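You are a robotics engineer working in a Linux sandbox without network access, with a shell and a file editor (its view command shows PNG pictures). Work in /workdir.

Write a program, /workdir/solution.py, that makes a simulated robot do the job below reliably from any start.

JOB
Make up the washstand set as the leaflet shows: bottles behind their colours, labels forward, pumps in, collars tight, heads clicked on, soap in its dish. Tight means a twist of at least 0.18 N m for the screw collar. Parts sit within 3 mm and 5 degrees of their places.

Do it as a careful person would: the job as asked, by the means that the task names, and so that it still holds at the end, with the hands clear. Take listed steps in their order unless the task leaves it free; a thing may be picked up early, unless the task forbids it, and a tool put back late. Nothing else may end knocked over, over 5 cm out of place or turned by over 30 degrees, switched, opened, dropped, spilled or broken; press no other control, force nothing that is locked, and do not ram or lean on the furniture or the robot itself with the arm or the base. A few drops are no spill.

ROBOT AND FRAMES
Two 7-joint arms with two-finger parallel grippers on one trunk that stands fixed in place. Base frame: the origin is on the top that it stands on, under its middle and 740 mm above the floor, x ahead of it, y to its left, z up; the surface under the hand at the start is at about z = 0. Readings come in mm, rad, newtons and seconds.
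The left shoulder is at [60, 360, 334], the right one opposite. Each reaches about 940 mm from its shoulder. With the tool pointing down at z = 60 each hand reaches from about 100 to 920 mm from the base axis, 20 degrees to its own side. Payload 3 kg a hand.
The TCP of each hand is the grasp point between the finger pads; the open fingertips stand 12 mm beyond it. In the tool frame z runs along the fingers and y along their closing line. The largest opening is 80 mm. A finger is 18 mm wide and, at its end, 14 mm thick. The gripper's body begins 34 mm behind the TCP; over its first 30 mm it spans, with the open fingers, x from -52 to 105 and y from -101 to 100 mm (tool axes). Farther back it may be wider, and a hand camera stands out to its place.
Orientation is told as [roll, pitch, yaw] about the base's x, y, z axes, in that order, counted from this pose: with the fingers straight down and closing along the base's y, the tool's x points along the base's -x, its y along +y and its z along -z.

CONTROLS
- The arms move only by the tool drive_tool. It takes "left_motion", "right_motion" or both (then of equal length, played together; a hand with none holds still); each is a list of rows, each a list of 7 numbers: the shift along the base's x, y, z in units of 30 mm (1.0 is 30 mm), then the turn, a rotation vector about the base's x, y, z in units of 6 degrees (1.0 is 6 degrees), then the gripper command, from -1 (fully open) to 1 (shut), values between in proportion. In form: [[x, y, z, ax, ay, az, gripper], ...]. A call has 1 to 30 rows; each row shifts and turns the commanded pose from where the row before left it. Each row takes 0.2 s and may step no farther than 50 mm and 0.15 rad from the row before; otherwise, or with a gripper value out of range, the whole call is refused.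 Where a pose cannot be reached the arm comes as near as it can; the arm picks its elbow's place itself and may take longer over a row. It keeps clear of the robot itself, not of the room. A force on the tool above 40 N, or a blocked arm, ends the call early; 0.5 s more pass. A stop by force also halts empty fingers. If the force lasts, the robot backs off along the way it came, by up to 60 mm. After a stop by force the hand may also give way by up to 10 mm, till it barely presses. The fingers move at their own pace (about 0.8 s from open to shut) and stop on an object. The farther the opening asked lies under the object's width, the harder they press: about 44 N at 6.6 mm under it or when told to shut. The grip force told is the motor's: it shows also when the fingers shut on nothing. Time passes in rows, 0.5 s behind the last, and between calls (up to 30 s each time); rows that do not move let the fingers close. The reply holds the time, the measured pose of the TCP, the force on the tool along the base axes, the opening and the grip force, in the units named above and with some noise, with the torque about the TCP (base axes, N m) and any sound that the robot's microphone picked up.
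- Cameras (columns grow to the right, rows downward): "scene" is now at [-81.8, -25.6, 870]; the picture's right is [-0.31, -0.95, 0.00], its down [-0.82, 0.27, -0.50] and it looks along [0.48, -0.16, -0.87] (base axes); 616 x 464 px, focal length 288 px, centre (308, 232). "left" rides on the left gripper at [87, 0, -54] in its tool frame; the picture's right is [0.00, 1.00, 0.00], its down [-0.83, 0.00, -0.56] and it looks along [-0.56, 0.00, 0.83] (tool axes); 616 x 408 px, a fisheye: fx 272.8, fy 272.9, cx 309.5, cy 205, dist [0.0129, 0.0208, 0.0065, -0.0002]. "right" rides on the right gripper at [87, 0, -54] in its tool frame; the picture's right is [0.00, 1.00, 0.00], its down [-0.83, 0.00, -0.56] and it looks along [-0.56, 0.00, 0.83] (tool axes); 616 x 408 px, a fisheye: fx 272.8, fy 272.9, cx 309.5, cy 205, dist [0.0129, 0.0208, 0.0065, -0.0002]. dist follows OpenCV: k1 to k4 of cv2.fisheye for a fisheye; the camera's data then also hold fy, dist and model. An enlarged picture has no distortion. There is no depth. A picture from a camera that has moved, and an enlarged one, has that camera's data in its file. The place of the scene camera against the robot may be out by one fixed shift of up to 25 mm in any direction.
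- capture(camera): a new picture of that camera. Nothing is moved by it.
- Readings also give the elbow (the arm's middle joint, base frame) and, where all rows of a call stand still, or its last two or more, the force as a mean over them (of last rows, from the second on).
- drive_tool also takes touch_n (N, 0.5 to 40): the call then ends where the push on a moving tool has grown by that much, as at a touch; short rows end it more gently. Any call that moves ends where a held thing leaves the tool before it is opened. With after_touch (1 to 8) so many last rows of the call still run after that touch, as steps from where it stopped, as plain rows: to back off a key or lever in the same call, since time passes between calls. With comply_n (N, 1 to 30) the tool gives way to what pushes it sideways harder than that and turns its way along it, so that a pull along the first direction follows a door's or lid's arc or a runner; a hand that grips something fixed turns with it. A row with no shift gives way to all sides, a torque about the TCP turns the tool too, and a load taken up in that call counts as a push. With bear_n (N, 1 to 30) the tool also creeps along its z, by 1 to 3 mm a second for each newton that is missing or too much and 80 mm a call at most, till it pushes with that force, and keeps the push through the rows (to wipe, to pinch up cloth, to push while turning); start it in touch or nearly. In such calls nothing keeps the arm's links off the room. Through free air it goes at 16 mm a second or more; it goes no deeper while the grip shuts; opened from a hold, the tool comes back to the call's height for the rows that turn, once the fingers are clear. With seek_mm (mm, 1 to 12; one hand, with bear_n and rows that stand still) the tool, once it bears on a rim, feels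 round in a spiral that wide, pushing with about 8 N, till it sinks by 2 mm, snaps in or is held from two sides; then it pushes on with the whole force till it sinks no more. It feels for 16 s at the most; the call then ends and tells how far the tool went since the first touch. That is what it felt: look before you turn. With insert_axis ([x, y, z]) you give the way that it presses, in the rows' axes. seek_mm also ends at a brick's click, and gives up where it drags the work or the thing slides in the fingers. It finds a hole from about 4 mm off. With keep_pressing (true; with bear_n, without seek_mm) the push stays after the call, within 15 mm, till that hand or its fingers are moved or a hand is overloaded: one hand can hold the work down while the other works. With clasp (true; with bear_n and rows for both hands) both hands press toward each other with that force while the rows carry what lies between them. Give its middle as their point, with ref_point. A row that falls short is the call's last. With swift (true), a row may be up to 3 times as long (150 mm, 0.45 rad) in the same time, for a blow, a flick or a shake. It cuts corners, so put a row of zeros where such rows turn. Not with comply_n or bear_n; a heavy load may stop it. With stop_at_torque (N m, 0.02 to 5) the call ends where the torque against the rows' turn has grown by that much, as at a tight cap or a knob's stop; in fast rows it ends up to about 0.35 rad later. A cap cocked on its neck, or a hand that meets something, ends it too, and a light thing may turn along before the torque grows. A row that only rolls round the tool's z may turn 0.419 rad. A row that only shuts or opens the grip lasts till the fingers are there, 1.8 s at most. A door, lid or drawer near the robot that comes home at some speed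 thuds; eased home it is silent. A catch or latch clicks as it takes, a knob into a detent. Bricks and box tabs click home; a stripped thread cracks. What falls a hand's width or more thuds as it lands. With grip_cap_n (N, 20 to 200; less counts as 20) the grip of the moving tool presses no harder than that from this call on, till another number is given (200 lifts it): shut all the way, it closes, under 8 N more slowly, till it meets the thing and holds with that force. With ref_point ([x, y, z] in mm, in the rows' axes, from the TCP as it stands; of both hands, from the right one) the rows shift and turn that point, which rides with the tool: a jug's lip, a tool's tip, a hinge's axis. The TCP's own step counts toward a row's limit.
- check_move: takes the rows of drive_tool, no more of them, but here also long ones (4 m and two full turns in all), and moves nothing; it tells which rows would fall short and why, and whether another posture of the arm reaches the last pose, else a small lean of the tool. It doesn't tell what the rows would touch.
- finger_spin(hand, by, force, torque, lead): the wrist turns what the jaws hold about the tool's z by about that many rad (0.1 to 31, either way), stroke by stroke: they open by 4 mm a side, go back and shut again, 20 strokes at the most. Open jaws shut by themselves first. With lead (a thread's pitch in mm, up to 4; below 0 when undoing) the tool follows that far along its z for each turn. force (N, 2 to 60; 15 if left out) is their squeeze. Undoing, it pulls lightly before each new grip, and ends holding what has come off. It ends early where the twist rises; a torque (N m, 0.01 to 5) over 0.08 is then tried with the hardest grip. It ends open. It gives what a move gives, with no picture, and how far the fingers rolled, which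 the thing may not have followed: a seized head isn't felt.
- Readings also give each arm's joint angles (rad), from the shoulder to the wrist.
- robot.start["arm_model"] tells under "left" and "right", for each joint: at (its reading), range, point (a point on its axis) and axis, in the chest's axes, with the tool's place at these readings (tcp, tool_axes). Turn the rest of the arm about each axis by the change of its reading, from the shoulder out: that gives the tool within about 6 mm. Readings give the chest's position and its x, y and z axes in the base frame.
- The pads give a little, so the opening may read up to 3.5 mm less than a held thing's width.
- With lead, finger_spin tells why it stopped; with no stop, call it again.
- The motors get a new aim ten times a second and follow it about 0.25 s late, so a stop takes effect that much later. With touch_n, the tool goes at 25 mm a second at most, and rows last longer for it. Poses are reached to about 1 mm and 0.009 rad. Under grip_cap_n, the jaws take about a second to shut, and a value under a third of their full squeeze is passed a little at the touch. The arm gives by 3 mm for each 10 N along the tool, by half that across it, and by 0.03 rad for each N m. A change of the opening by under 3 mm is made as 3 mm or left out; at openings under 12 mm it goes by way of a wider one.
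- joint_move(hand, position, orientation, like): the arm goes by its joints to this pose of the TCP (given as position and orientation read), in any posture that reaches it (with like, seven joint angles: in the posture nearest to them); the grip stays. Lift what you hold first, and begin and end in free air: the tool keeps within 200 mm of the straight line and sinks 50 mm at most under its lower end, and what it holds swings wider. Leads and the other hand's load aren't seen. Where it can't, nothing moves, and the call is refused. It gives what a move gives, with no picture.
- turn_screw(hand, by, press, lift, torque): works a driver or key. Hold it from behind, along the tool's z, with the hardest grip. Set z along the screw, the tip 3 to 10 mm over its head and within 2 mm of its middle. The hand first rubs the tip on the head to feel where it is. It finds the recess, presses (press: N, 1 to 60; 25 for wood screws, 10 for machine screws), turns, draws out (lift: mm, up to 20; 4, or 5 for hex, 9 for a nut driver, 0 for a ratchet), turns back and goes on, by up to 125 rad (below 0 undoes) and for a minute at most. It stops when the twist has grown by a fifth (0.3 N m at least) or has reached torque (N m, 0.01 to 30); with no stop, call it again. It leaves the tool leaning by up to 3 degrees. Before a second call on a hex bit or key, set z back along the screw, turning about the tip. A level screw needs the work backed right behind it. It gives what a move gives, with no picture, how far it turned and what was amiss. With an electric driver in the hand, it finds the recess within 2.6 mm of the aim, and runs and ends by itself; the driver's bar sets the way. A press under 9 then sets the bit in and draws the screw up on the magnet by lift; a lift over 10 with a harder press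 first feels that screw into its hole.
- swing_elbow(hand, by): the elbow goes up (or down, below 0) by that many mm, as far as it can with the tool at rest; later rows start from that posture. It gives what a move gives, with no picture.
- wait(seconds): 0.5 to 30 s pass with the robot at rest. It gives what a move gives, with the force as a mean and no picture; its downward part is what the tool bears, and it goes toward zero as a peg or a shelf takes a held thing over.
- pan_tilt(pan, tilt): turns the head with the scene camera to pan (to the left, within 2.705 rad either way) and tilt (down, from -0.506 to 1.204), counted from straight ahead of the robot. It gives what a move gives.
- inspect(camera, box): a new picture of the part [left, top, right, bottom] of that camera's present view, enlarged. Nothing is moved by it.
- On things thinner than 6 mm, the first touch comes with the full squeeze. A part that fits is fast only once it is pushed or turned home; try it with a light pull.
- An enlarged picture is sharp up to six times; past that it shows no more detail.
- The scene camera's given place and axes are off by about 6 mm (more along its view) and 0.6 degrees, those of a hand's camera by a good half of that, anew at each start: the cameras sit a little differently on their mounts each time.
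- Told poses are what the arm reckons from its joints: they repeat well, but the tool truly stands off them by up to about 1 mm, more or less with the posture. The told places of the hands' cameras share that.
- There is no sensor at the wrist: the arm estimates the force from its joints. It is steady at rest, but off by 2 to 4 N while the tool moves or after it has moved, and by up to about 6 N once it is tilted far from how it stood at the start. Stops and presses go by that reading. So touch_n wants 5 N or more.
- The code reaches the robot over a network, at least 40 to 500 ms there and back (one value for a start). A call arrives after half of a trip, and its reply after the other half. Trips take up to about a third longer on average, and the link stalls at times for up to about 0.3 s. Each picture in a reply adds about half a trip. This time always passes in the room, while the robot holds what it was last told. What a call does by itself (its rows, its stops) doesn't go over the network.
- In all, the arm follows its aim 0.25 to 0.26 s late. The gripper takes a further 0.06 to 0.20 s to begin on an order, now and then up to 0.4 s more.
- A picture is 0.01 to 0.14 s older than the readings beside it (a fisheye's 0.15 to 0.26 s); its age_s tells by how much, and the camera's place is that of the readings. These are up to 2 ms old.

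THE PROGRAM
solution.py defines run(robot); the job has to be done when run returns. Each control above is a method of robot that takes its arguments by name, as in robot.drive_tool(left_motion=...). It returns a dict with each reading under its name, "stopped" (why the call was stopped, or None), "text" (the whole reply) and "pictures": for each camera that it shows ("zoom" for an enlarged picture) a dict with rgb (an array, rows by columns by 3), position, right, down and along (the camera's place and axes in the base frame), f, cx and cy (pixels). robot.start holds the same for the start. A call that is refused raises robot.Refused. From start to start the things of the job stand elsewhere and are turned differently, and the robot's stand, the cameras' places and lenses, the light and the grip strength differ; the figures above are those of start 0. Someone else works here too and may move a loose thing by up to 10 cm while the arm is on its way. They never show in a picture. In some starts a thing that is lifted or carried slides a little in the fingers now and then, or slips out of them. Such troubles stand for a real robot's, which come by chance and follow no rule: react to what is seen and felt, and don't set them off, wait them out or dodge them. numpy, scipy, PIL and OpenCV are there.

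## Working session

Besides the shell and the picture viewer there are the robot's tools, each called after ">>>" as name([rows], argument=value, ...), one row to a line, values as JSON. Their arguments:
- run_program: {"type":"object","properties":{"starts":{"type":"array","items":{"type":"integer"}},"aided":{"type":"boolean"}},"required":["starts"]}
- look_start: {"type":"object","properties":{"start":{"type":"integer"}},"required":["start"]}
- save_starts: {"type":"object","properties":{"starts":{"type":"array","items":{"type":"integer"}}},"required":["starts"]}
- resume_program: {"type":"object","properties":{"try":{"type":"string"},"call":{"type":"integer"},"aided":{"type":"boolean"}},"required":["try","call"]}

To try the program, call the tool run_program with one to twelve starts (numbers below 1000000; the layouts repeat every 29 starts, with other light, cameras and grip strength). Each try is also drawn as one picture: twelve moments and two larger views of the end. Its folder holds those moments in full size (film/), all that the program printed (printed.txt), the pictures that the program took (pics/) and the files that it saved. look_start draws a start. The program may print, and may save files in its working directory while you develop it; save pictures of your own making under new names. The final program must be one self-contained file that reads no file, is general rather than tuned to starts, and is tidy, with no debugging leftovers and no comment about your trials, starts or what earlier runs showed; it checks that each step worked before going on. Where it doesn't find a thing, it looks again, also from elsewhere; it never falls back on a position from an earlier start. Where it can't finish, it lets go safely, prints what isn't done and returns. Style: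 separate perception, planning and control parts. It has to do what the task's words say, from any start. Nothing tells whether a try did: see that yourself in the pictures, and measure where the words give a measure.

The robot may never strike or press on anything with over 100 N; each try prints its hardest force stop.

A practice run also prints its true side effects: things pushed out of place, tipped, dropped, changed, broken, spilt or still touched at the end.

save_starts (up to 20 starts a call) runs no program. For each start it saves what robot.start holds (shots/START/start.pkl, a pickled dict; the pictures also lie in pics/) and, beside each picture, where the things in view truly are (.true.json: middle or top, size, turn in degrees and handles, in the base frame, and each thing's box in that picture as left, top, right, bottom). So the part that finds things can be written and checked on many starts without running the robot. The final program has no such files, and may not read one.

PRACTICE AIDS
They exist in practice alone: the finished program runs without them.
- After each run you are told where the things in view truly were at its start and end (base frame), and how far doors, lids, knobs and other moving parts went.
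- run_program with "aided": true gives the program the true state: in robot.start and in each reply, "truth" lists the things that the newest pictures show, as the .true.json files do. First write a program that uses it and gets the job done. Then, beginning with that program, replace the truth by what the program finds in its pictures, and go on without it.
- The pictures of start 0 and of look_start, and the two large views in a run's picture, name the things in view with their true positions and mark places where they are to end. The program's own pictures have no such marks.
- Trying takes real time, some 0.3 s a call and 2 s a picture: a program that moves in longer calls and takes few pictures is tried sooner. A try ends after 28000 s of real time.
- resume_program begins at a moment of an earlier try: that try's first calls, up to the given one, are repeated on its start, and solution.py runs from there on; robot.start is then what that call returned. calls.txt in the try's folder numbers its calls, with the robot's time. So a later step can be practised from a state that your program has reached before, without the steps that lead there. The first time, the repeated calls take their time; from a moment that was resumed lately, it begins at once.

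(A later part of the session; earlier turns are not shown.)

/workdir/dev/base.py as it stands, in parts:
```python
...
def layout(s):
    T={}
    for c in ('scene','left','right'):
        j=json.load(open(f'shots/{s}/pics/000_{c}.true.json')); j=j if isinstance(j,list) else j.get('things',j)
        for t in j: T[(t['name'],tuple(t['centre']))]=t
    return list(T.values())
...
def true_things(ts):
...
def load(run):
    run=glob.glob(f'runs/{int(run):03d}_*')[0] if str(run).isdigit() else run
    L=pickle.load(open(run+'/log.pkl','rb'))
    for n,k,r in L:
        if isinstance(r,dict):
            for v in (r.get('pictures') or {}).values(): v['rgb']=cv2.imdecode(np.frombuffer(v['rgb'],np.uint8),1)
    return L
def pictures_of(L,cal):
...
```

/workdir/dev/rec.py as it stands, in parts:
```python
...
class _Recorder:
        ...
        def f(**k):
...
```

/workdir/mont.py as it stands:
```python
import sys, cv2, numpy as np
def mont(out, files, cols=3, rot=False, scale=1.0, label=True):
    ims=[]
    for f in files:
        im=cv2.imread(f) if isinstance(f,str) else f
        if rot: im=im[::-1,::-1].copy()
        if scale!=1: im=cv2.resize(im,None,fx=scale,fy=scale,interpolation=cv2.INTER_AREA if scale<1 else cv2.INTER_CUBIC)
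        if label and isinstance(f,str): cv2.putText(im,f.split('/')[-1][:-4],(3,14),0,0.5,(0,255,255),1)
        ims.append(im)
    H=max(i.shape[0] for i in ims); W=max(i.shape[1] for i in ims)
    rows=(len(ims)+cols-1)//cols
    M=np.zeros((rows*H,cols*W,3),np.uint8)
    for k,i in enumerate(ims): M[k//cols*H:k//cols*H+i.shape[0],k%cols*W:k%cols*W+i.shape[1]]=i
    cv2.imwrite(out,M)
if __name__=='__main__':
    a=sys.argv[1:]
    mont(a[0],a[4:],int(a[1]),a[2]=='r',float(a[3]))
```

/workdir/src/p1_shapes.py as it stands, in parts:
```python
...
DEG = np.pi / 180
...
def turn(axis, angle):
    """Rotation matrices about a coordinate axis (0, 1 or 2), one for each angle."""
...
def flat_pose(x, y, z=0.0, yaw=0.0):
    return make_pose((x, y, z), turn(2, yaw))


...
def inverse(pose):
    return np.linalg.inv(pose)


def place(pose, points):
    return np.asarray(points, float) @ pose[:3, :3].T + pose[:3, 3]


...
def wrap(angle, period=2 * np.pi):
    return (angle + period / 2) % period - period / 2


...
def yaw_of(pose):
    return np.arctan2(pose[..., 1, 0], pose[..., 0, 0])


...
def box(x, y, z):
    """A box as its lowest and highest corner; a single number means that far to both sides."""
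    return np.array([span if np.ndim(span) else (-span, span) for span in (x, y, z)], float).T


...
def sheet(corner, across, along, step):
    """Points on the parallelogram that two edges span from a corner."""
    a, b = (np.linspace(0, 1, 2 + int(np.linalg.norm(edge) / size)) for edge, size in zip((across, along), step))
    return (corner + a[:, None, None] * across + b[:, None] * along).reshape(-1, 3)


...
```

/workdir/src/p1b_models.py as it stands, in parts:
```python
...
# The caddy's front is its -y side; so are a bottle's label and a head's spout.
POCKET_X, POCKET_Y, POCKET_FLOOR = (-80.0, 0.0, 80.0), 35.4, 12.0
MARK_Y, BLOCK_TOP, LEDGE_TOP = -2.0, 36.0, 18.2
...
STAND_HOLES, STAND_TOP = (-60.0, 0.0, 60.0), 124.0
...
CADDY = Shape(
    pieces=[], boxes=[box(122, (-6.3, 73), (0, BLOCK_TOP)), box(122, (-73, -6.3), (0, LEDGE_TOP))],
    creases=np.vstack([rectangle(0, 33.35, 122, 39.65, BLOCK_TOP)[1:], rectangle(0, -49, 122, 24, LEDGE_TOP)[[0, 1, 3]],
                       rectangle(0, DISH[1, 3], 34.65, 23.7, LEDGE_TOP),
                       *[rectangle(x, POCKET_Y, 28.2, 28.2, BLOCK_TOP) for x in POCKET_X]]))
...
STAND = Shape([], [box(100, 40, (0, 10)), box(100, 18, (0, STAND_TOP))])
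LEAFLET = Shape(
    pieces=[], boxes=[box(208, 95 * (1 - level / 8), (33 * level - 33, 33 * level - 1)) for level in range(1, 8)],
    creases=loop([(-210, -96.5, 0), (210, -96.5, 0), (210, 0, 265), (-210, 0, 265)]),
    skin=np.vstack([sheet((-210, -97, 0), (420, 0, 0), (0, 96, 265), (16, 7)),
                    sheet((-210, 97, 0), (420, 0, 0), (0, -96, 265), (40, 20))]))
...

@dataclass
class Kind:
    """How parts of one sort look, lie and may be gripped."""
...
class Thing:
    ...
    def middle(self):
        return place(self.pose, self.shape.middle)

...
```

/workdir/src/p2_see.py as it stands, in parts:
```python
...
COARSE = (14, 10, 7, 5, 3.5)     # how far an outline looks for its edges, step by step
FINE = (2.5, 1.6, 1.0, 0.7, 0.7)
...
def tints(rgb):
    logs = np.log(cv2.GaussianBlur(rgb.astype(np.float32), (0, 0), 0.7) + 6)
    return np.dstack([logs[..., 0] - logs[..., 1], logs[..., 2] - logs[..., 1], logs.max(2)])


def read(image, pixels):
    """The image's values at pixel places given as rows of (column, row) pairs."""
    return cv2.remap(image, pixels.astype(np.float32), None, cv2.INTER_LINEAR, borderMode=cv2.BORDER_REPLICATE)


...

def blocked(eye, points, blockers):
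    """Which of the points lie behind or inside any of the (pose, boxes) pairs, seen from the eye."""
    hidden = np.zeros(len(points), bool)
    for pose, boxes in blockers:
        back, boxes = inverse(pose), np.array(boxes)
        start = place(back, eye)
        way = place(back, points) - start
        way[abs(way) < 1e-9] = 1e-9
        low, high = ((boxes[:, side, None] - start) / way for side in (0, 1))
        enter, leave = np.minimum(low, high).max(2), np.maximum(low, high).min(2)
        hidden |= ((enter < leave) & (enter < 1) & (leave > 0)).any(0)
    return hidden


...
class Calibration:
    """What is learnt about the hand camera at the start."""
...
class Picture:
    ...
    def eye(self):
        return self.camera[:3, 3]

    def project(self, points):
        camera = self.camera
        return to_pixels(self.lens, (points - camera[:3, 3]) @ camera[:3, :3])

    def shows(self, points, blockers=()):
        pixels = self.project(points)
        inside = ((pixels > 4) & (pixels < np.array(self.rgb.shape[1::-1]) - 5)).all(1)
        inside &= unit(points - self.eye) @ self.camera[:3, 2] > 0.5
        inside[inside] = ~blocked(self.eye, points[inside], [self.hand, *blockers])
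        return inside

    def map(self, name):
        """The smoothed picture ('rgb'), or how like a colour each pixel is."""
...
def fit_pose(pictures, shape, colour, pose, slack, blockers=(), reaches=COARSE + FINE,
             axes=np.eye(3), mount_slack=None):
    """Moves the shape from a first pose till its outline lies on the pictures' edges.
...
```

>>> run_program(starts=[10,11,12,13,14,15,16,17,18,19], aided=true)

```text
start 10: the program ran to its end; ended at 41 s after 27 calls; force stops 0; side effects: none; picture: runs/011_start10/film.png
truly, at the start (base frame, mm): cement caddy middle [416.0, -190.0, 18.0], turned 118.0 degrees; yellow pump bottle middle [225.0, 85.0, 57.0], turned -67.0 degrees; pump insert middle [623.0, -310.0, 89.0], turned -37.0 degrees; green pump bottle middle [118.0, -81.0, 57.0], turned -42.0 degrees; pump insert middle [671.0, -347.0, 89.0], turned -37.0 degrees; purple pump bottle middle [237.0, -108.0, 57.0], turned -58.0 degrees; pump insert middle [719.0, -383.0, 89.0], turned -37.0 degrees; pink soap cake middle [299.0, -308.0, 12.0], turned 86.0 degrees; screw collar middle [295.0, -435.0, 9.0], turned -83.0 degrees; pump head middle [525.0, -365.0, 20.0], turned 140.0 degrees; screw collar middle [486.0, -523.0, 9.0], turned -66.0 degrees; pump head middle [573.0, -405.0, 20.0], turned 140.0 degrees; screw collar middle [440.0, -578.0, 9.0], turned -27.0 degrees; pump head middle [637.0, -453.0, 20.0], turned 143.0 degrees; washstand set leaflet middle [502.0, 90.0, 133.0], turned -48.0 degrees; peg board middle [566.0, -414.0, 8.0], turned -40.0 degrees
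truly, at the end (base frame, mm): cement caddy middle [416.0, -190.0, 18.0], turned 118.0 degrees; yellow pump bottle middle [225.0, 85.0, 57.0], turned -67.0 degrees; pump insert middle [623.0, -310.0, 89.0], turned -37.0 degrees; green pump bottle middle [118.0, -81.0, 57.0], turned -42.0 degrees; pump insert middle [671.0, -347.0, 89.0], turned -37.0 degrees; purple pump bottle middle [237.0, -108.0, 57.0], turned -58.0 degrees; pump insert middle [719.0, -383.0, 89.0], turned -37.0 degrees; pink soap cake middle [299.0, -308.0, 12.0], turned 86.0 degrees; screw collar middle [295.0, -435.0, 9.0], turned -83.0 degrees; pump head middle [525.0, -365.0, 20.0], turned 140.0 degrees; screw collar middle [486.0, -523.0, 9.0], turned -66.0 degrees; pump head middle [573.0, -405.0, 20.0], turned 140.0 degrees; screw collar middle [440.0, -578.0, 9.0], turned -27.0 degrees; pump head middle [637.0, -453.0, 20.0], turned 143.0 degrees; washstand set leaflet middle [502.0, 90.0, 133.0], turned -48.0 degrees; pump stand middle [671.0, -347.0, 62.0], turned -37.0 degrees
calls 27 pictures 12 cpu 0

start 11: the program ran to its end; ended at 39 s after 27 calls; force stops 0; side effects: none; picture: runs/011_start11/film.png
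truly, at the start (base frame, mm): cement caddy middle [426.0, -185.0, 18.0], turned -163.0 degrees; yellow pump bottle middle [211.0, 87.0, 57.0], turned 96.0 degrees; pump insert middle [629.0, -288.0, 89.0], turned -39.0 degrees; green pump bottle middle [48.0, -100.0, 57.0], turned -18.0 degrees; pump insert middle [676.0, -326.0, 89.0], turned -39.0 degrees; purple pump bottle middle [299.0, -48.0, 57.0], turned 87.0 degrees; pump insert middle [722.0, -364.0, 89.0], turned -39.0 degrees; pink soap cake middle [294.0, -328.0, 12.0], turned -66.0 degrees; screw collar middle [461.0, -436.0, 9.0], turned -31.0 degrees; pump head middle [596.0, -382.0, 20.0], turned 117.0 degrees; screw collar middle [497.0, -538.0, 9.0], turned -18.0 degrees; pump head middle [624.0, -437.0, 20.0], turned 117.0 degrees; screw collar middle [467.0, -608.0, 9.0], turned -53.0 degrees; pump head middle [653.0, -492.0, 20.0], turned 117.0 degrees; washstand set leaflet middle [586.0, 38.0, 133.0], turned -41.0 degrees; pump stand middle [676.0, -326.0, 62.0], turned -39.0 degrees
truly, at the end (base frame, mm): cement caddy middle [426.0, -185.0, 18.0], turned -163.0 degrees; yellow pump bottle middle [211.0, 87.0, 57.0], turned 96.0 degrees; pump insert middle [629.0, -288.0, 89.0], turned -39.0 degrees; green pump bottle middle [48.0, -100.0, 57.0], turned -18.0 degrees; pump insert middle [676.0, -326.0, 89.0], turned -39.0 degrees; purple pump bottle middle [299.0, -48.0, 57.0], turned 87.0 degrees; pump insert middle [722.0, -364.0, 89.0], turned -39.0 degrees; pink soap cake middle [294.0, -328.0, 12.0], turned -66.0 degrees; screw collar middle [461.0, -436.0, 9.0], turned -31.0 degrees; pump head middle [596.0, -382.0, 20.0], turned 117.0 degrees; screw collar middle [497.0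, -538.0, 9.0], turned -18.0 degrees; pump head middle [624.0, -437.0, 20.0], turned 117.0 degrees; screw collar middle [467.0, -608.0, 9.0], turned -53.0 degrees; pump head middle [653.0, -492.0, 20.0], turned 117.0 degrees; washstand set leaflet middle [586.0, 38.0, 133.0], turned -41.0 degrees; pump stand middle [676.0, -326.0, 62.0], turned -39.0 degrees
calls 27 pictures 12 cpu 0

start 12: the program ran to its end; ended at 36 s after 27 calls; force stops 0; side effects: none; picture: runs/011_start12/film.png
truly, at the start (base frame, mm): cement caddy middle [329.0, -250.0, 18.0], turned 73.0 degrees; yellow pump bottle middle [425.0, 106.0, 57.0], turned -9.0 degrees; pump insert middle [438.0, -499.0, 89.0], turned -90.0 degrees; green pump bottle middle [258.0, 64.0, 57.0], turned -119.0 degrees; pump insert middle [438.0, -559.0, 89.0], turned -90.0 degrees; purple pump bottle middle [350.0, -51.0, 57.0], turned 82.0 degrees; pump insert middle [438.0, -619.0, 89.0], turned -90.0 degrees; pink soap cake middle [17.0, -166.0, 12.0], turned 89.0 degrees; screw collar middle [173.0, -395.0, 9.0], turned -105.0 degrees; pump head middle [305.0, -505.0, 20.0], turned 88.0 degrees; screw collar middle [144.0, -521.0, 9.0], turned -95.0 degrees; pump head middle [302.0, -567.0, 20.0], turned 88.0 degrees; screw collar middle [62.0, -604.0, 9.0], turned -83.0 degrees; pump head middle [300.0, -629.0, 20.0], turned 88.0 degrees; washstand set leaflet middle [599.0, -185.0, 133.0], turned -94.0 degrees; pump stand middle [438.0, -559.0, 62.0], turned -90.0 degrees
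truly, at the end (base frame, mm): cement caddy middle [329.0, -250.0, 18.0], turned 73.0 degrees; yellow pump bottle middle [425.0, 106.0, 57.0], turned -9.0 degrees; pump insert middle [438.0, -499.0, 89.0], turned -90.0 degrees; green pump bottle middle [258.0, 64.0, 57.0], turned -119.0 degrees; pump insert middle [438.0, -559.0, 89.0], turned -90.0 degrees; purple pump bottle middle [350.0, -51.0, 57.0], turned 82.0 degrees; pump insert middle [438.0, -619.0, 89.0], turned -90.0 degrees; pink soap cake middle [17.0, -166.0, 12.0], turned 89.0 degrees; screw collar middle [173.0, -395.0, 9.0], turned -105.0 degrees; pump head middle [305.0, -505.0, 20.0], turned 88.0 degrees; screw collar middle [144.0, -521.0, 9.0], turned -95.0 degrees; pump head middle [302.0, -567.0, 20.0], turned 88.0 degrees; screw collar middle [62.0, -604.0, 9.0], turned -83.0 degrees; pump head middle [300.0, -629.0, 20.0], turned 88.0 degrees; washstand set leaflet middle [599.0, -185.0, 133.0], turned -94.0 degrees; pump stand middle [438.0, -559.0, 62.0], turned -90.0 degrees
calls 27 pictures 12 cpu 0

start 13: the program ran to its end; ended at 33 s after 27 calls; force stops 0; side effects: none; picture: runs/011_start13/film.png
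truly, at the start (base frame, mm): cement caddy middle [358.0, -259.0, 18.0], turned 91.0 degrees; yellow pump bottle middle [377.0, 66.0, 57.0], turned -62.0 degrees; pump insert middle [406.0, -467.0, 89.0], turned -73.0 degrees; green pump bottle middle [201.0, 4.0, 57.0], turned -114.0 degrees; pump insert middle [424.0, -524.0, 89.0], turned -73.0 degrees; purple pump bottle middle [324.0, -42.0, 57.0], turned 123.0 degrees; pump insert middle [441.0, -581.0, 89.0], turned -73.0 degrees; pink soap cake middle [202.0, -177.0, 12.0], turned 94.0 degrees; screw collar middle [198.0, -373.0, 9.0], turned -122.0 degrees; pump head middle [299.0, -475.0, 20.0], turned 95.0 degrees; screw collar middle [178.0, -465.0, 9.0], turned -68.0 degrees; pump head middle [298.0, -540.0, 20.0], turned -55.0 degrees; screw collar middle [206.0, -618.0, 9.0], turned -97.0 degrees; pump head middle [311.0, -599.0, 20.0], turned 95.0 degrees; washstand set leaflet middle [568.0, -103.0, 133.0], turned -84.0 degrees; pump stand middle [424.0, -524.0, 62.0], turned -73.0 degrees
truly, at the end (base frame, mm): cement caddy middle [358.0, -259.0, 18.0], turned 91.0 degrees; yellow pump bottle middle [377.0, 66.0, 57.0], turned -62.0 degrees; pump insert middle [406.0, -467.0, 89.0], turned -73.0 degrees; green pump bottle middle [201.0, 4.0, 57.0], turned -114.0 degrees; pump insert middle [424.0, -524.0, 89.0], turned -73.0 degrees; purple pump bottle middle [324.0, -42.0, 57.0], turned 123.0 degrees; pump insert middle [441.0, -581.0, 89.0], turned -73.0 degrees; pink soap cake middle [202.0, -177.0, 12.0], turned 94.0 degrees; screw collar middle [198.0, -373.0, 9.0], turned -122.0 degrees; pump head middle [299.0, -475.0, 20.0], turned 95.0 degrees; screw collar middle [178.0, -465.0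, 9.0], turned -68.0 degrees; pump head middle [298.0, -540.0, 20.0], turned -55.0 degrees; screw collar middle [206.0, -618.0, 9.0], turned -97.0 degrees; pump head middle [311.0, -599.0, 20.0], turned 95.0 degrees; washstand set leaflet middle [568.0, -103.0, 133.0], turned -84.0 degrees; pump stand middle [424.0, -524.0, 62.0], turned -73.0 degrees
calls 27 pictures 12 cpu 0

start 14: the program ran to its end; ended at 32 s after 27 calls; force stops 0; side effects: none; picture: runs/011_start14/film.png
truly, at the start (base frame, mm): cement caddy middle [375.0, -245.0, 18.0], turned -6.0 degrees; yellow pump bottle middle [183.0, 31.0, 57.0], turned -164.0 degrees; pump insert middle [601.0, -318.0, 89.0], turned -45.0 degrees; green pump bottle middle [123.0, -125.0, 57.0], turned -148.0 degrees; pump insert middle [644.0, -360.0, 89.0], turned -45.0 degrees; purple pump bottle middle [280.0, -67.0, 57.0], turned -67.0 degrees; pump insert middle [686.0, -403.0, 89.0], turned -45.0 degrees; pink soap cake middle [288.0, 103.0, 12.0], turned 84.0 degrees; screw collar middle [315.0, -450.0, 9.0], turned -63.0 degrees; pump head middle [534.0, -367.0, 20.0], turned 133.0 degrees; screw collar middle [480.0, -524.0, 9.0], turned -136.0 degrees; pump head middle [584.0, -418.0, 20.0], turned -177.0 degrees; screw collar middle [638.0, -555.0, 9.0], turned -39.0 degrees; pump head middle [619.0, -458.0, 20.0], turned 133.0 degrees; washstand set leaflet middle [613.0, -49.0, 133.0], turned -59.0 degrees; pump stand middle [644.0, -360.0, 62.0], turned -45.0 degrees
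truly, at the end (base frame, mm): cement caddy middle [375.0, -245.0, 18.0], turned -6.0 degrees; yellow pump bottle middle [183.0, 31.0, 57.0], turned -164.0 degrees; pump insert middle [601.0, -318.0, 89.0], turned -45.0 degrees; green pump bottle middle [123.0, -125.0, 57.0], turned -148.0 degrees; pump insert middle [644.0, -360.0, 89.0], turned -45.0 degrees; purple pump bottle middle [280.0, -67.0, 57.0], turned -67.0 degrees; pump insert middle [686.0, -403.0, 89.0], turned -45.0 degrees; pink soap cake middle [288.0, 103.0, 12.0], turned 84.0 degrees; screw collar middle [315.0, -450.0, 9.0], turned -63.0 degrees; pump head middle [534.0, -367.0, 20.0], turned 133.0 degrees; screw collar middle [480.0, -524.0, 9.0], turned -136.0 degrees; pump head middle [584.0, -418.0, 20.0], turned -177.0 degrees; screw collar middle [638.0, -555.0, 9.0], turned -39.0 degrees; pump head middle [619.0, -458.0, 20.0], turned 133.0 degrees; washstand set leaflet middle [613.0, -49.0, 133.0], turned -59.0 degrees; pump stand middle [644.0, -360.0, 62.0], turned -45.0 degrees
calls 27 pictures 12 cpu 0

start 15: the program ran to its end; ended at 31 s after 27 calls; force stops 0; side effects: none; picture: runs/011_start15/film.png
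truly, at the start (base frame, mm): cement caddy middle [308.0, -279.0, 18.0], turned -4.0 degrees; yellow pump bottle middle [357.0, -59.0, 57.0], turned -71.0 degrees; pump insert middle [377.0, -481.0, 89.0], turned -84.0 degrees; green pump bottle middle [127.0, -25.0, 57.0], turned 57.0 degrees; pump insert middle [384.0, -541.0, 89.0], turned -84.0 degrees; purple pump bottle middle [251.0, -80.0, 57.0], turned -63.0 degrees; pump insert middle [390.0, -600.0, 89.0], turned -84.0 degrees; pink soap cake middle [100.0, -132.0, 12.0], turned -158.0 degrees; screw collar middle [151.0, -476.0, 9.0], turned -62.0 degrees; pump head middle [265.0, -519.0, 20.0], turned 87.0 degrees; screw collar middle [111.0, -545.0, 9.0], turned -61.0 degrees; pump head middle [261.0, -581.0, 20.0], turned 87.0 degrees; screw collar middle [178.0, -620.0, 9.0], turned -104.0 degrees; pump head middle [258.0, -643.0, 20.0], turned 87.0 degrees; washstand set leaflet middle [588.0, -304.0, 133.0], turned -95.0 degrees; peg board middle [250.0, -580.0, 8.0], turned -93.0 degrees
truly, at the end (base frame, mm): cement caddy middle [308.0, -279.0, 18.0], turned -4.0 degrees; yellow pump bottle middle [357.0, -59.0, 57.0], turned -71.0 degrees; pump insert middle [377.0, -481.0, 89.0], turned -84.0 degrees; green pump bottle middle [127.0, -25.0, 57.0], turned 57.0 degrees; pump insert middle [384.0, -541.0, 89.0], turned -84.0 degrees; purple pump bottle middle [251.0, -80.0, 57.0], turned -63.0 degrees; pump insert middle [390.0, -600.0, 89.0], turned -84.0 degrees; pink soap cake middle [100.0, -132.0, 12.0], turned -158.0 degrees; screw collar middle [151.0, -476.0, 9.0], turned -62.0 degrees; pump head middle [265.0, -519.0, 20.0], turned 87.0 degrees; screw collar middle [111.0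, -545.0, 9.0], turned -61.0 degrees; pump head middle [261.0, -581.0, 20.0], turned 87.0 degrees; screw collar middle [178.0, -620.0, 9.0], turned -104.0 degrees; pump head middle [258.0, -643.0, 20.0], turned 87.0 degrees; washstand set leaflet middle [588.0, -304.0, 133.0], turned -95.0 degrees; pump stand middle [384.0, -541.0, 62.0], turned -84.0 degrees
calls 27 pictures 12 cpu 0

start 16: the program ran to its end; ended at 31 s after 27 calls; force stops 0; side effects: none; picture: runs/011_start16/film.png
truly, at the start (base frame, mm): cement caddy middle [403.0, -165.0, 18.0], turned -111.0 degrees; yellow pump bottle middle [176.0, 37.0, 57.0], turned -26.0 degrees; pump insert middle [643.0, -246.0, 89.0], turned -37.0 degrees; green pump bottle middle [128.0, -91.0, 57.0], turned -56.0 degrees; pump insert middle [691.0, -282.0, 89.0], turned -37.0 degrees; purple pump bottle middle [304.0, 19.0, 57.0], turned -157.0 degrees; pump insert middle [738.0, -319.0, 89.0], turned -37.0 degrees; pink soap cake middle [303.0, -365.0, 12.0], turned -91.0 degrees; screw collar middle [364.0, -425.0, 9.0], turned -63.0 degrees; pump head middle [550.0, -407.0, 20.0], turned 152.0 degrees; screw collar middle [447.0, -501.0, 9.0], turned -23.0 degrees; pump head middle [605.0, -436.0, 20.0], turned 152.0 degrees; screw collar middle [501.0, -568.0, 9.0], turned -66.0 degrees; pump head middle [671.0, -475.0, 20.0], turned -49.0 degrees; washstand set leaflet middle [544.0, 86.0, 133.0], turned -39.0 degrees; pump stand middle [691.0, -282.0, 62.0], turned -37.0 degrees
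truly, at the end (base frame, mm): cement caddy middle [403.0, -165.0, 18.0], turned -111.0 degrees; yellow pump bottle middle [176.0, 37.0, 57.0], turned -26.0 degrees; pump insert middle [643.0, -246.0, 89.0], turned -37.0 degrees; green pump bottle middle [128.0, -91.0, 57.0], turned -56.0 degrees; pump insert middle [691.0, -282.0, 89.0], turned -37.0 degrees; purple pump bottle middle [304.0, 19.0, 57.0], turned -157.0 degrees; pump insert middle [738.0, -319.0, 89.0], turned -37.0 degrees; pink soap cake middle [303.0, -365.0, 12.0], turned -91.0 degrees; screw collar middle [364.0, -425.0, 9.0], turned -63.0 degrees; pump head middle [550.0, -407.0, 20.0], turned 152.0 degrees; screw collar middle [447.0, -501.0, 9.0], turned -23.0 degrees; pump head middle [605.0, -436.0, 20.0], turned 152.0 degrees; screw collar middle [501.0, -568.0, 9.0], turned -66.0 degrees; pump head middle [671.0, -475.0, 20.0], turned -49.0 degrees; washstand set leaflet middle [544.0, 86.0, 133.0], turned -39.0 degrees; pump stand middle [691.0, -282.0, 62.0], turned -37.0 degrees
calls 27 pictures 12 cpu 0

start 17: the program ran to its end; ended at 35 s after 27 calls; force stops 0; side effects: none; picture: runs/011_start17/film.png
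truly, at the start (base frame, mm): cement caddy middle [380.0, -202.0, 18.0], turned -114.0 degrees; yellow pump bottle middle [452.0, 60.0, 57.0], turned -41.0 degrees; pump insert middle [451.0, -434.0, 89.0], turned -102.0 degrees; green pump bottle middle [221.0, -4.0, 57.0], turned -88.0 degrees; pump insert middle [438.0, -492.0, 89.0], turned -102.0 degrees; purple pump bottle middle [325.0, 44.0, 57.0], turned -118.0 degrees; pump insert middle [425.0, -551.0, 89.0], turned -102.0 degrees; pink soap cake middle [150.0, -84.0, 12.0], turned 169.0 degrees; screw collar middle [207.0, -441.0, 9.0], turned -88.0 degrees; pump head middle [338.0, -400.0, 20.0], turned 90.0 degrees; screw collar middle [152.0, -503.0, 9.0], turned -110.0 degrees; pump head middle [338.0, -462.0, 20.0], turned 90.0 degrees; screw collar middle [219.0, -564.0, 9.0], turned -106.0 degrees; pump head middle [338.0, -524.0, 20.0], turned 90.0 degrees; washstand set leaflet middle [657.0, -125.0, 133.0], turned -87.0 degrees; peg board middle [326.0, -462.0, 8.0], turned -90.0 degrees
truly, at the end (base frame, mm): cement caddy middle [380.0, -202.0, 18.0], turned -114.0 degrees; yellow pump bottle middle [452.0, 60.0, 57.0], turned -41.0 degrees; pump insert middle [451.0, -434.0, 89.0], turned -102.0 degrees; green pump bottle middle [221.0, -4.0, 57.0], turned -88.0 degrees; pump insert middle [438.0, -492.0, 89.0], turned -102.0 degrees; purple pump bottle middle [325.0, 44.0, 57.0], turned -118.0 degrees; pump insert middle [425.0, -551.0, 89.0], turned -102.0 degrees; pink soap cake middle [150.0, -84.0, 12.0], turned 169.0 degrees; screw collar middle [207.0, -441.0, 9.0], turned -88.0 degrees; pump head middle [338.0, -400.0, 20.0], turned 90.0 degrees; screw collar middle [152.0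, -503.0, 9.0], turned -110.0 degrees; pump head middle [338.0, -462.0, 20.0], turned 90.0 degrees; pump head middle [338.0, -524.0, 20.0], turned 90.0 degrees; washstand set leaflet middle [657.0, -125.0, 133.0], turned -87.0 degrees; pump stand middle [438.0, -492.0, 62.0], turned -102.0 degrees; peg board middle [326.0, -462.0, 8.0], turned -90.0 degrees
calls 27 pictures 12 cpu 0

start 18: the program ran to its end; ended at 32 s after 27 calls; force stops 0; side effects: none; picture: runs/011_start18/film.png
truly, at the start (base frame, mm): cement caddy middle [362.0, -255.0, 18.0], turned -96.0 degrees; yellow pump bottle middle [196.0, 100.0, 57.0], turned 12.0 degrees; pump insert middle [641.0, -258.0, 89.0], turned -56.0 degrees; green pump bottle middle [100.0, -160.0, 57.0], turned -27.0 degrees; pump insert middle [674.0, -308.0, 89.0], turned -56.0 degrees; purple pump bottle middle [211.0, -39.0, 57.0], turned -14.0 degrees; pump insert middle [708.0, -357.0, 89.0], turned -56.0 degrees; pink soap cake middle [399.0, -6.0, 12.0], turned 98.0 degrees; screw collar middle [366.0, -494.0, 9.0], turned -76.0 degrees; pump head middle [542.0, -349.0, 20.0], turned 141.0 degrees; screw collar middle [411.0, -455.0, 9.0], turned -52.0 degrees; pump head middle [590.0, -388.0, 20.0], turned 141.0 degrees; screw collar middle [538.0, -481.0, 9.0], turned -111.0 degrees; pump head middle [638.0, -427.0, 20.0], turned 141.0 degrees; washstand set leaflet middle [568.0, 51.0, 133.0], turned -43.0 degrees; peg board middle [583.0, -397.0, 8.0], turned -39.0 degrees
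truly, at the end (base frame, mm): cement caddy middle [362.0, -255.0, 18.0], turned -96.0 degrees; yellow pump bottle middle [196.0, 100.0, 57.0], turned 12.0 degrees; pump insert middle [641.0, -258.0, 89.0], turned -56.0 degrees; green pump bottle middle [100.0, -160.0, 57.0], turned -27.0 degrees; pump insert middle [674.0, -308.0, 89.0], turned -56.0 degrees; purple pump bottle middle [211.0, -39.0, 57.0], turned -14.0 degrees; pump insert middle [708.0, -357.0, 89.0], turned -56.0 degrees; pink soap cake middle [399.0, -6.0, 12.0], turned 98.0 degrees; screw collar middle [366.0, -494.0, 9.0], turned -76.0 degrees; pump head middle [542.0, -349.0, 20.0], turned 141.0 degrees; screw collar middle [411.0, -455.0, 9.0], turned -52.0 degrees; pump head middle [590.0, -388.0, 20.0], turned 141.0 degrees; screw collar middle [538.0, -481.0, 9.0], turned -111.0 degrees; pump head middle [638.0, -427.0, 20.0], turned 141.0 degrees; peg board middle [583.0, -397.0, 8.0], turned -39.0 degrees; pump stand middle [674.0, -308.0, 62.0], turned -56.0 degrees
calls 27 pictures 12 cpu 0

start 19: the program ran to its end; ended at 32 s after 27 calls; force stops 0; side effects: none; picture: runs/011_start19/film.png
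truly, at the start (base frame, mm): cement caddy middle [369.0, -185.0, 18.0], turned 21.0 degrees; yellow pump bottle middle [141.0, 66.0, 57.0], turned -61.0 degrees; pump insert middle [633.0, -286.0, 89.0], turned -60.0 degrees; green pump bottle middle [116.0, -73.0, 57.0], turned -42.0 degrees; pump insert middle [664.0, -338.0, 89.0], turned -60.0 degrees; purple pump bottle middle [229.0, -83.0, 57.0], turned -18.0 degrees; pump insert middle [694.0, -390.0, 89.0], turned -60.0 degrees; pink soap cake middle [254.0, 113.0, 12.0], turned -94.0 degrees; screw collar middle [449.0, -373.0, 9.0], turned -11.0 degrees; pump head middle [543.0, -386.0, 20.0], turned 134.0 degrees; screw collar middle [430.0, -533.0, 9.0], turned -82.0 degrees; pump head middle [564.0, -437.0, 20.0], turned -34.0 degrees; screw collar middle [489.0, -471.0, 9.0], turned -42.0 degrees; pump head middle [629.0, -475.0, 20.0], turned 134.0 degrees; washstand set leaflet middle [521.0, 74.0, 133.0], turned -47.0 degrees; peg board middle [578.0, -438.0, 8.0], turned -46.0 degrees
truly, at the end (base frame, mm): cement caddy middle [369.0, -185.0, 18.0], turned 21.0 degrees; yellow pump bottle middle [141.0, 66.0, 57.0], turned -61.0 degrees; pump insert middle [633.0, -286.0, 89.0], turned -60.0 degrees; green pump bottle middle [116.0, -73.0, 57.0], turned -42.0 degrees; pump insert middle [664.0, -338.0, 89.0], turned -60.0 degrees; purple pump bottle middle [229.0, -83.0, 57.0], turned -18.0 degrees; pump insert middle [694.0, -390.0, 89.0], turned -60.0 degrees; pink soap cake middle [254.0, 113.0, 12.0], turned -94.0 degrees; screw collar middle [449.0, -373.0, 9.0], turned -11.0 degrees; pump head middle [543.0, -386.0, 20.0], turned 134.0 degrees; screw collar middle [430.0, -533.0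, 9.0], turned -82.0 degrees; pump head middle [564.0, -437.0, 20.0], turned -34.0 degrees; screw collar middle [489.0, -471.0, 9.0], turned -42.0 degrees; pump head middle [629.0, -475.0, 20.0], turned 134.0 degrees; washstand set leaflet middle [521.0, 74.0, 133.0], turned -47.0 degrees; pump stand middle [664.0, -338.0, 62.0], turned -60.0 degrees
calls 27 pictures 12 cpu 0
```

```bash
cd /workdir; python3 - <<'E'
import sys,glob; sys.path.insert(0,'.')
from mont import mont
fs=[]
for s in (3,6,14,15):
    d=glob.glob(f'runs/01[01]_start{s}')[0]; f=sorted(glob.glob(d+'/pics/*_right.png'))[1:]; fs+=[f[2],f[4],f[7]]
mont('tmp/a.png',fs,3,True,1)
E
```

```text
(no output)
```

View /workdir/tmp/a.png

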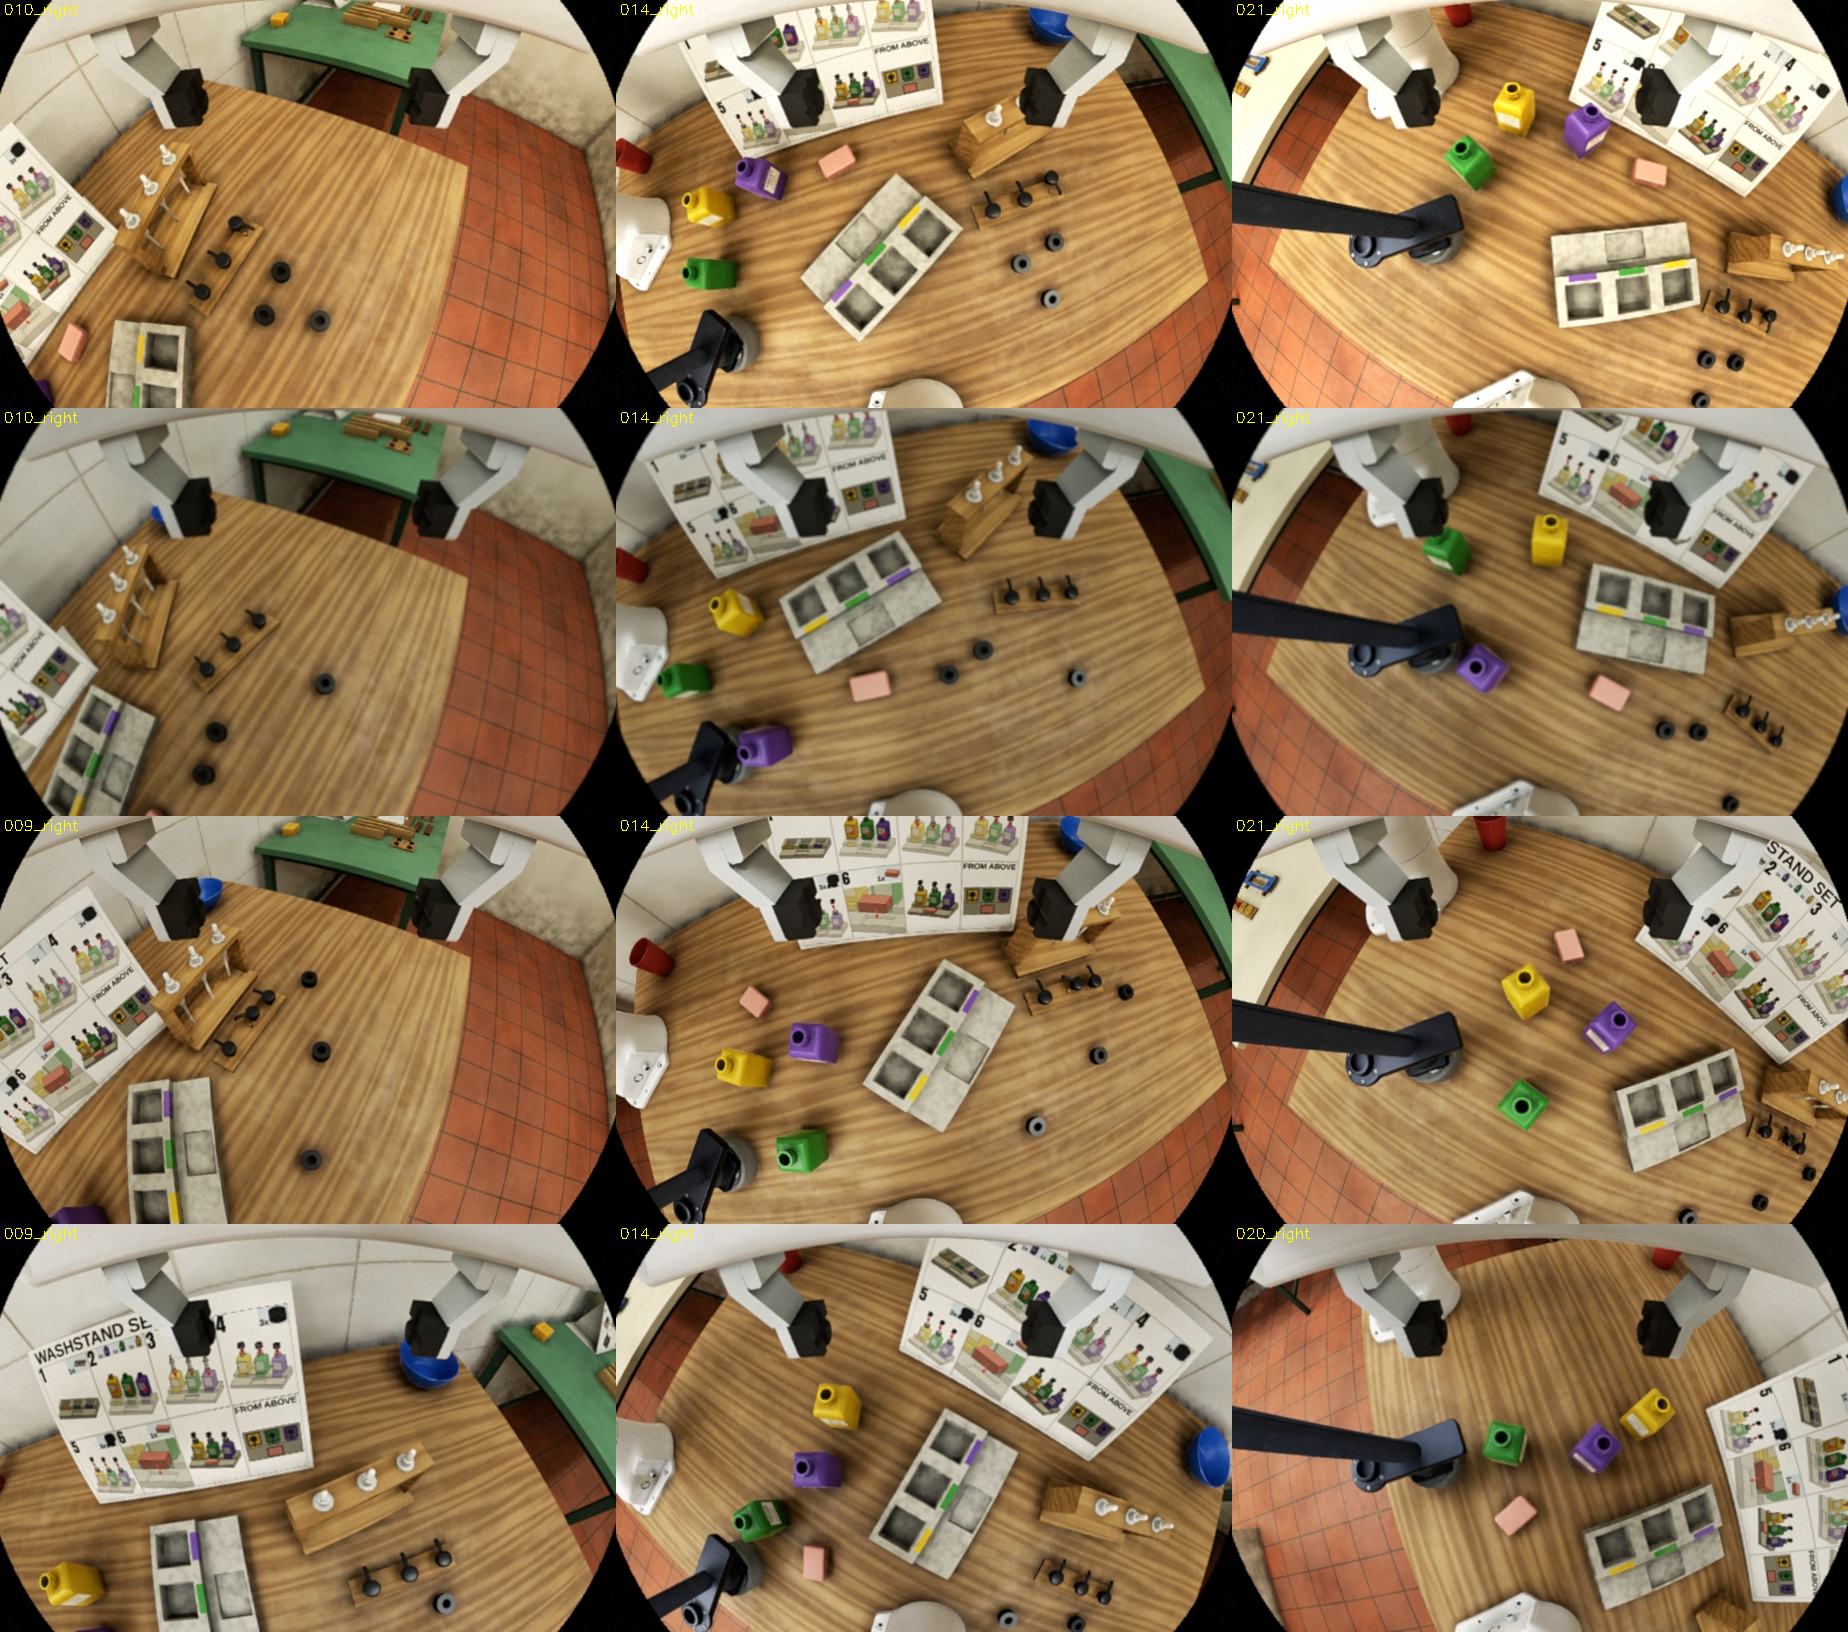

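```bash
cd /workdir; python3 - <<'E'
import re
s=open('src/p2_see.py').read()
old=s[s.index('def blocked('):s.index('@dataclass\nclass Calibration')]
new='''def crosses(start, ways, boxes):
    """Which of the lines from a start, each as long as its way, meet any of the boxes."""
    low, high = ((boxes[:, side, None] - start) / ways for side in (0, 1))
    enter, leave = np.minimum(low, high).max(2), np.maximum(low, high).min(2)
    return ((enter < leave) & (enter < 1) & (leave > 0)).any(0)


def blocked(eye, points, blockers):
    """Which of the points lie behind or inside any of the (pose, boxes) pairs, seen from the eye."""
    hidden = np.zeros(len(points), bool)
    for pose, boxes in blockers:
        back, boxes = inverse(pose), np.array(boxes)
        start = place(back, eye)
        ways = place(back, points) - start
        ways[abs(ways) < 1e-9] = 1e-9
        near = crosses(start, ways, np.array([[boxes[:, 0].min(0), boxes[:, 1].max(0)]]))
        hidden[near] |= crosses(start, ways[near], boxes)
    return hidden


'''
open('src/p2_see.py','w').write(s.replace(old,new))
E
cat > src/p3_find.py <<'E'


CELL = 4.0
TABLE = np.stack(np.meshgrid(np.arange(-120, 880, CELL), np.arange(-840, 300, CELL), indexing='ij'), -1)
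ON_TABLE = (30, 30, 0.01, 1e-4, 1e-4, 0.3)       # the slack of a thing that stands on the table


def table_points(height):
    return np.dstack([TABLE, np.full(TABLE.shape[:2], height)]).reshape(-1, 3)


def patch(x, y):
    """Points all over a rectangle, given by its spans."""
    (left, near), (right, far) = box(x, y, 0)[:, :2]
    return sheet((left, near), np.array((right - left, 0)), np.array((0, far - near)), (2, 2))


def wood_tints(pictures):
    """The usual tints of the table, from the stretch before the arm where most of it is bare."""
    points = table_points(0)[::7]
    points = points[(abs(points[:, 0] - 330) < 230) & (abs(points[:, 1] + 280) < 330)]
    return np.median(np.vstack([read(tints(picture.rgb), picture.project(points[picture.shows(points)])[None])[0]
                                for picture in pictures if picture.shows(points).any()]), 0)


def plan_views(pictures, colours, height, blockers=()):
    """Maps of the table: how like each colour a place at this height looks in the pictures that show it."""
    points = table_points(height)
    sums, weights = np.zeros((len(colours),) + TABLE.shape[:2]), 1e-9
    for picture in pictures:
        sights = points - picture.eye
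        weight = picture.shows(points, blockers) * (sights[:, 2] / (sights ** 2).sum(1)) ** 2 * 1e5
        weight, pixels = weight.reshape(TABLE.shape[:2]), picture.project(points).reshape(TABLE.shape)
        sums += [weight * read(picture.map(colour), pixels) for colour in colours]
        weights += weight
    return (sums / weights).astype(np.float32)


def match_pattern(terms, angles):
    """The flat pose at which a pattern suits best, and how well. Its terms are (map, points, weight)."""
    half = int(max(np.linalg.norm(points, axis=1).max() for _, points, _ in terms) / CELL) + 1
    best = (-np.inf, None)
    for angle in angles:
        score = 0
        for chart, points, weight in terms:
            cells = np.round(points @ turn(2, angle)[:2, :2].T / CELL).astype(int) + half
            kernel = np.zeros((2 * half + 1,) * 2, np.float32)
            np.add.at(kernel, tuple(cells.T), weight / len(points))
            score = score + cv2.filter2D(chart, -1, kernel, borderType=cv2.BORDER_CONSTANT)
        if score.max() > best[0]:
            best = (score.max(), flat_pose(*TABLE.reshape(-1, 2)[score.argmax()], 0, angle))
    return best


def find_leaflet(pictures, blockers):
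    """The leaflet, by its pale foot edge with wood before it and on both sides."""
    pale, wood = plan_views(pictures, ('pale', 'wood'), 0, blockers)
    sides = np.vstack([patch((-250, -216), (-20, 12)), patch((216, 250), (-20, 12))])
    score, pose = match_pattern([(pale - wood, patch(208, (2, 22)), 1), (wood - pale, patch(208, (-22, -2)), 1),
                                 (wood - pale, sides, 0.6)], np.arange(-180, 30, 3) * DEG)
    pose = pose @ flat_pose(0, 96.5)
    return score / 2.6, fit_pose(pictures, LEAFLET, 'pale', pose, ON_TABLE, blockers, COARSE).pose


def find_caddy(pictures, blockers):
    """The caddy, as a pale slab on the wood with a row of coloured marks across its middle."""
    pale, *marks = plan_views(pictures, ('pale',) + BOTTLE_COLOURS, 30, blockers)
    around = np.vstack([patch(140, (80, 92)), patch(140, (-92, -80)), patch((128, 140), 80), patch((-140, -128), 80)])
    row = np.vstack([patch((x - 20, x + 20), 4) for x in POCKET_X])
    score, pose = match_pattern([(pale, patch(120, 70), 1), (pale, around, -1), (sum(marks), row, 1)],
                                np.arange(0, 180, 4) * DEG)
    fits = [fit_pose(pictures, CADDY, 'pale', pose @ flat_pose(0, 0, 0, way), ON_TABLE, blockers, COARSE + FINE[:2])
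            for way in (0, np.pi)]
    return score / 2, max(fits, key=lambda fit: fit.sharp).pose


def find_stand(pictures, blockers):
    """The pumps' stand, by the row of pale pump tops on its wooden beam."""
    pale, wood = plan_views(pictures, ('pale', 'wood'), STAND_TOP + 4, blockers)
    tops = np.vstack([patch((x - 8, x + 8), 8) for x in STAND_HOLES])
    between = np.vstack([patch((x - 8, x + 8), 14) for x in (-86, -30, 30, 86)])
    score, pose = match_pattern([(pale, tops, 1), (wood - pale, between, 0.5)], np.arange(0, 180, 4) * DEG)
    return score / 1.5, pose


def find_spots(pictures, colour, height, radius, things):
    """Places where something of this colour and size may lie outside the known things, the likeliest first."""
    chart = plan_views(pictures, [colour], height, [thing.screen for thing in things])[0]
    peaks = (cv2.GaussianBlur(chart, (0, 0), 0.55 * radius / CELL)
             - cv2.GaussianBlur(chart, (0, 0), 2.0 * radius / CELL))
    highest = cv2.dilate(peaks, np.ones((2 * int(radius / CELL) + 1,) * 2))
    cells = np.flatnonzero((peaks == highest) & (peaks > 0.07))
    cells = cells[np.argsort(-peaks.flat[cells])]
    return list(zip(peaks.flat[cells], table_points(height)[cells]))
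E
sed -i "s/^POCKET_X, POCKET_Y, POCKET_FLOOR/BOTTLE_COLOURS = ('yellow', 'green', 'purple')\nPOCKET_X, POCKET_Y, POCKET_FLOOR/" src/p1b_models.py
cat > dev/t_find.py <<'E'
exec(open('dev/base.py').read())
def err(T,U,period=360): return f"{np.linalg.norm((T-U)[:2,3]):.0f}mm/{wrap(np.degrees(yaw_of(T)-yaw_of(U)),period):.1f}"
for s in map(int,sys.argv[1:]) if sys.argv[1:] else range(20):
    t0=time.time(); cal=Calibration(); P=pictures_of(load(glob.glob(f'runs/01[01]_start{s}')[0]),cal); W=P[:8]; cal.wood=wood_tints(W)
    th=true_things(layout(s)); T={t.name:t for t in th}; known=[T['mast'],T['arm foot']]
    a,L=find_leaflet(W,[t.screen for t in known]); known.append(Thing('leaflet',LEAFLET,L))
    b,C=find_caddy(W,[t.screen for t in known]); known.append(Thing('caddy',CADDY,C))
    c,S=find_stand(W,[t.screen for t in known]); known.append(Thing('stand',STAND,S))
    line=f"{s} L{a:.2f} {err(L,T['leaflet'].pose)} C{b:.2f} {err(C,T['caddy'].pose)} S{c:.2f} {err(S,T['stand'].pose,180)}"
    for col,h,r in (('yellow',70,28),('green',70,28),('purple',70,28),('pink',16,24),('black',17,16)):
        sp=find_spots(W,col,h,r,known); mine=[t for t in th if t.colour==col]
        line+=f' |{col[0]} '+' '.join(f"{v:.2f}:{min(np.linalg.norm(p[:2]-t.pose[:2,3]) for t in mine):.0f}" for v,p in sp[:len(mine)+2])
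    print(line,f'{time.time()-t0:.0f}s',flush=True)
E
export OMP_NUM_THREADS=1 OPENBLAS_NUM_THREADS=1; (python3 dev/t_find.py 0 1 2 3 4 5 6 7 8 9 > tmp/o1 2>&1 &  python3 dev/t_find.py 10 11 12 13 14 15 16 17 18 19 > tmp/o2 2>&1; wait); cat tmp/o1 tmp/o2
```

```text
Traceback (most recent call last):
  File "/workdir/dev/t_find.py", line 6, in <module>
    a,L=find_leaflet(W,[t.screen for t in known]); known.append(Thing('leaflet',LEAFLET,L))
        ~~~~~~~~~~~~^^^^^^^^^^^^^^^^^^^^^^^^^^^^^
  File "src/p3_find.py", line 59, in find_leaflet
    score, pose = match_pattern([(pale - wood, patch(208, (2, 22)), 1), (wood - pale, patch(208, (-22, -2)), 1),
                  ~~~~~~~~~~~~~^^^^^^^^^^^^^^^^^^^^^^^^^^^^^^^^^^^^^^^^^^^^^^^^^^^^^^^^^^^^^^^^^^^^^^^^^^^^^^^^^
  File "src/p3_find.py", line 46, in match_pattern
    cells = np.round(points @ turn(2, angle)[:2, :2].T / CELL).astype(int) + half
                     ~~~~~~~^~~~~~~~~~~~~~~~~~~~~~~~~~
ValueError: matmul: Input operand 1 has a mismatch in its core dimension 0, with gufunc signature (n?,k),(k,m?)->(n?,m?) (size 2 is different from 3)
Traceback (most recent call last):
  File "/workdir/dev/t_find.py", line 6, in <module>
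    a,L=find_leaflet(W,[t.screen for t in known]); known.append(Thing('leaflet',LEAFLET,L))
        ~~~~~~~~~~~~^^^^^^^^^^^^^^^^^^^^^^^^^^^^^
  File "src/p3_find.py", line 59, in find_leaflet
    score, pose = match_pattern([(pale - wood, patch(208, (2, 22)), 1), (wood - pale, patch(208, (-22, -2)), 1),
                  ~~~~~~~~~~~~~^^^^^^^^^^^^^^^^^^^^^^^^^^^^^^^^^^^^^^^^^^^^^^^^^^^^^^^^^^^^^^^^^^^^^^^^^^^^^^^^^
  File "src/p3_find.py", line 46, in match_pattern
    cells = np.round(points @ turn(2, angle)[:2, :2].T / CELL).astype(int) + half
                     ~~~~~~~^~~~~~~~~~~~~~~~~~~~~~~~~~
ValueError: matmul: Input operand 1 has a mismatch in its core dimension 0, with gufunc signature (n?,k),(k,m?)->(n?,m?) (size 2 is different from 3)
```

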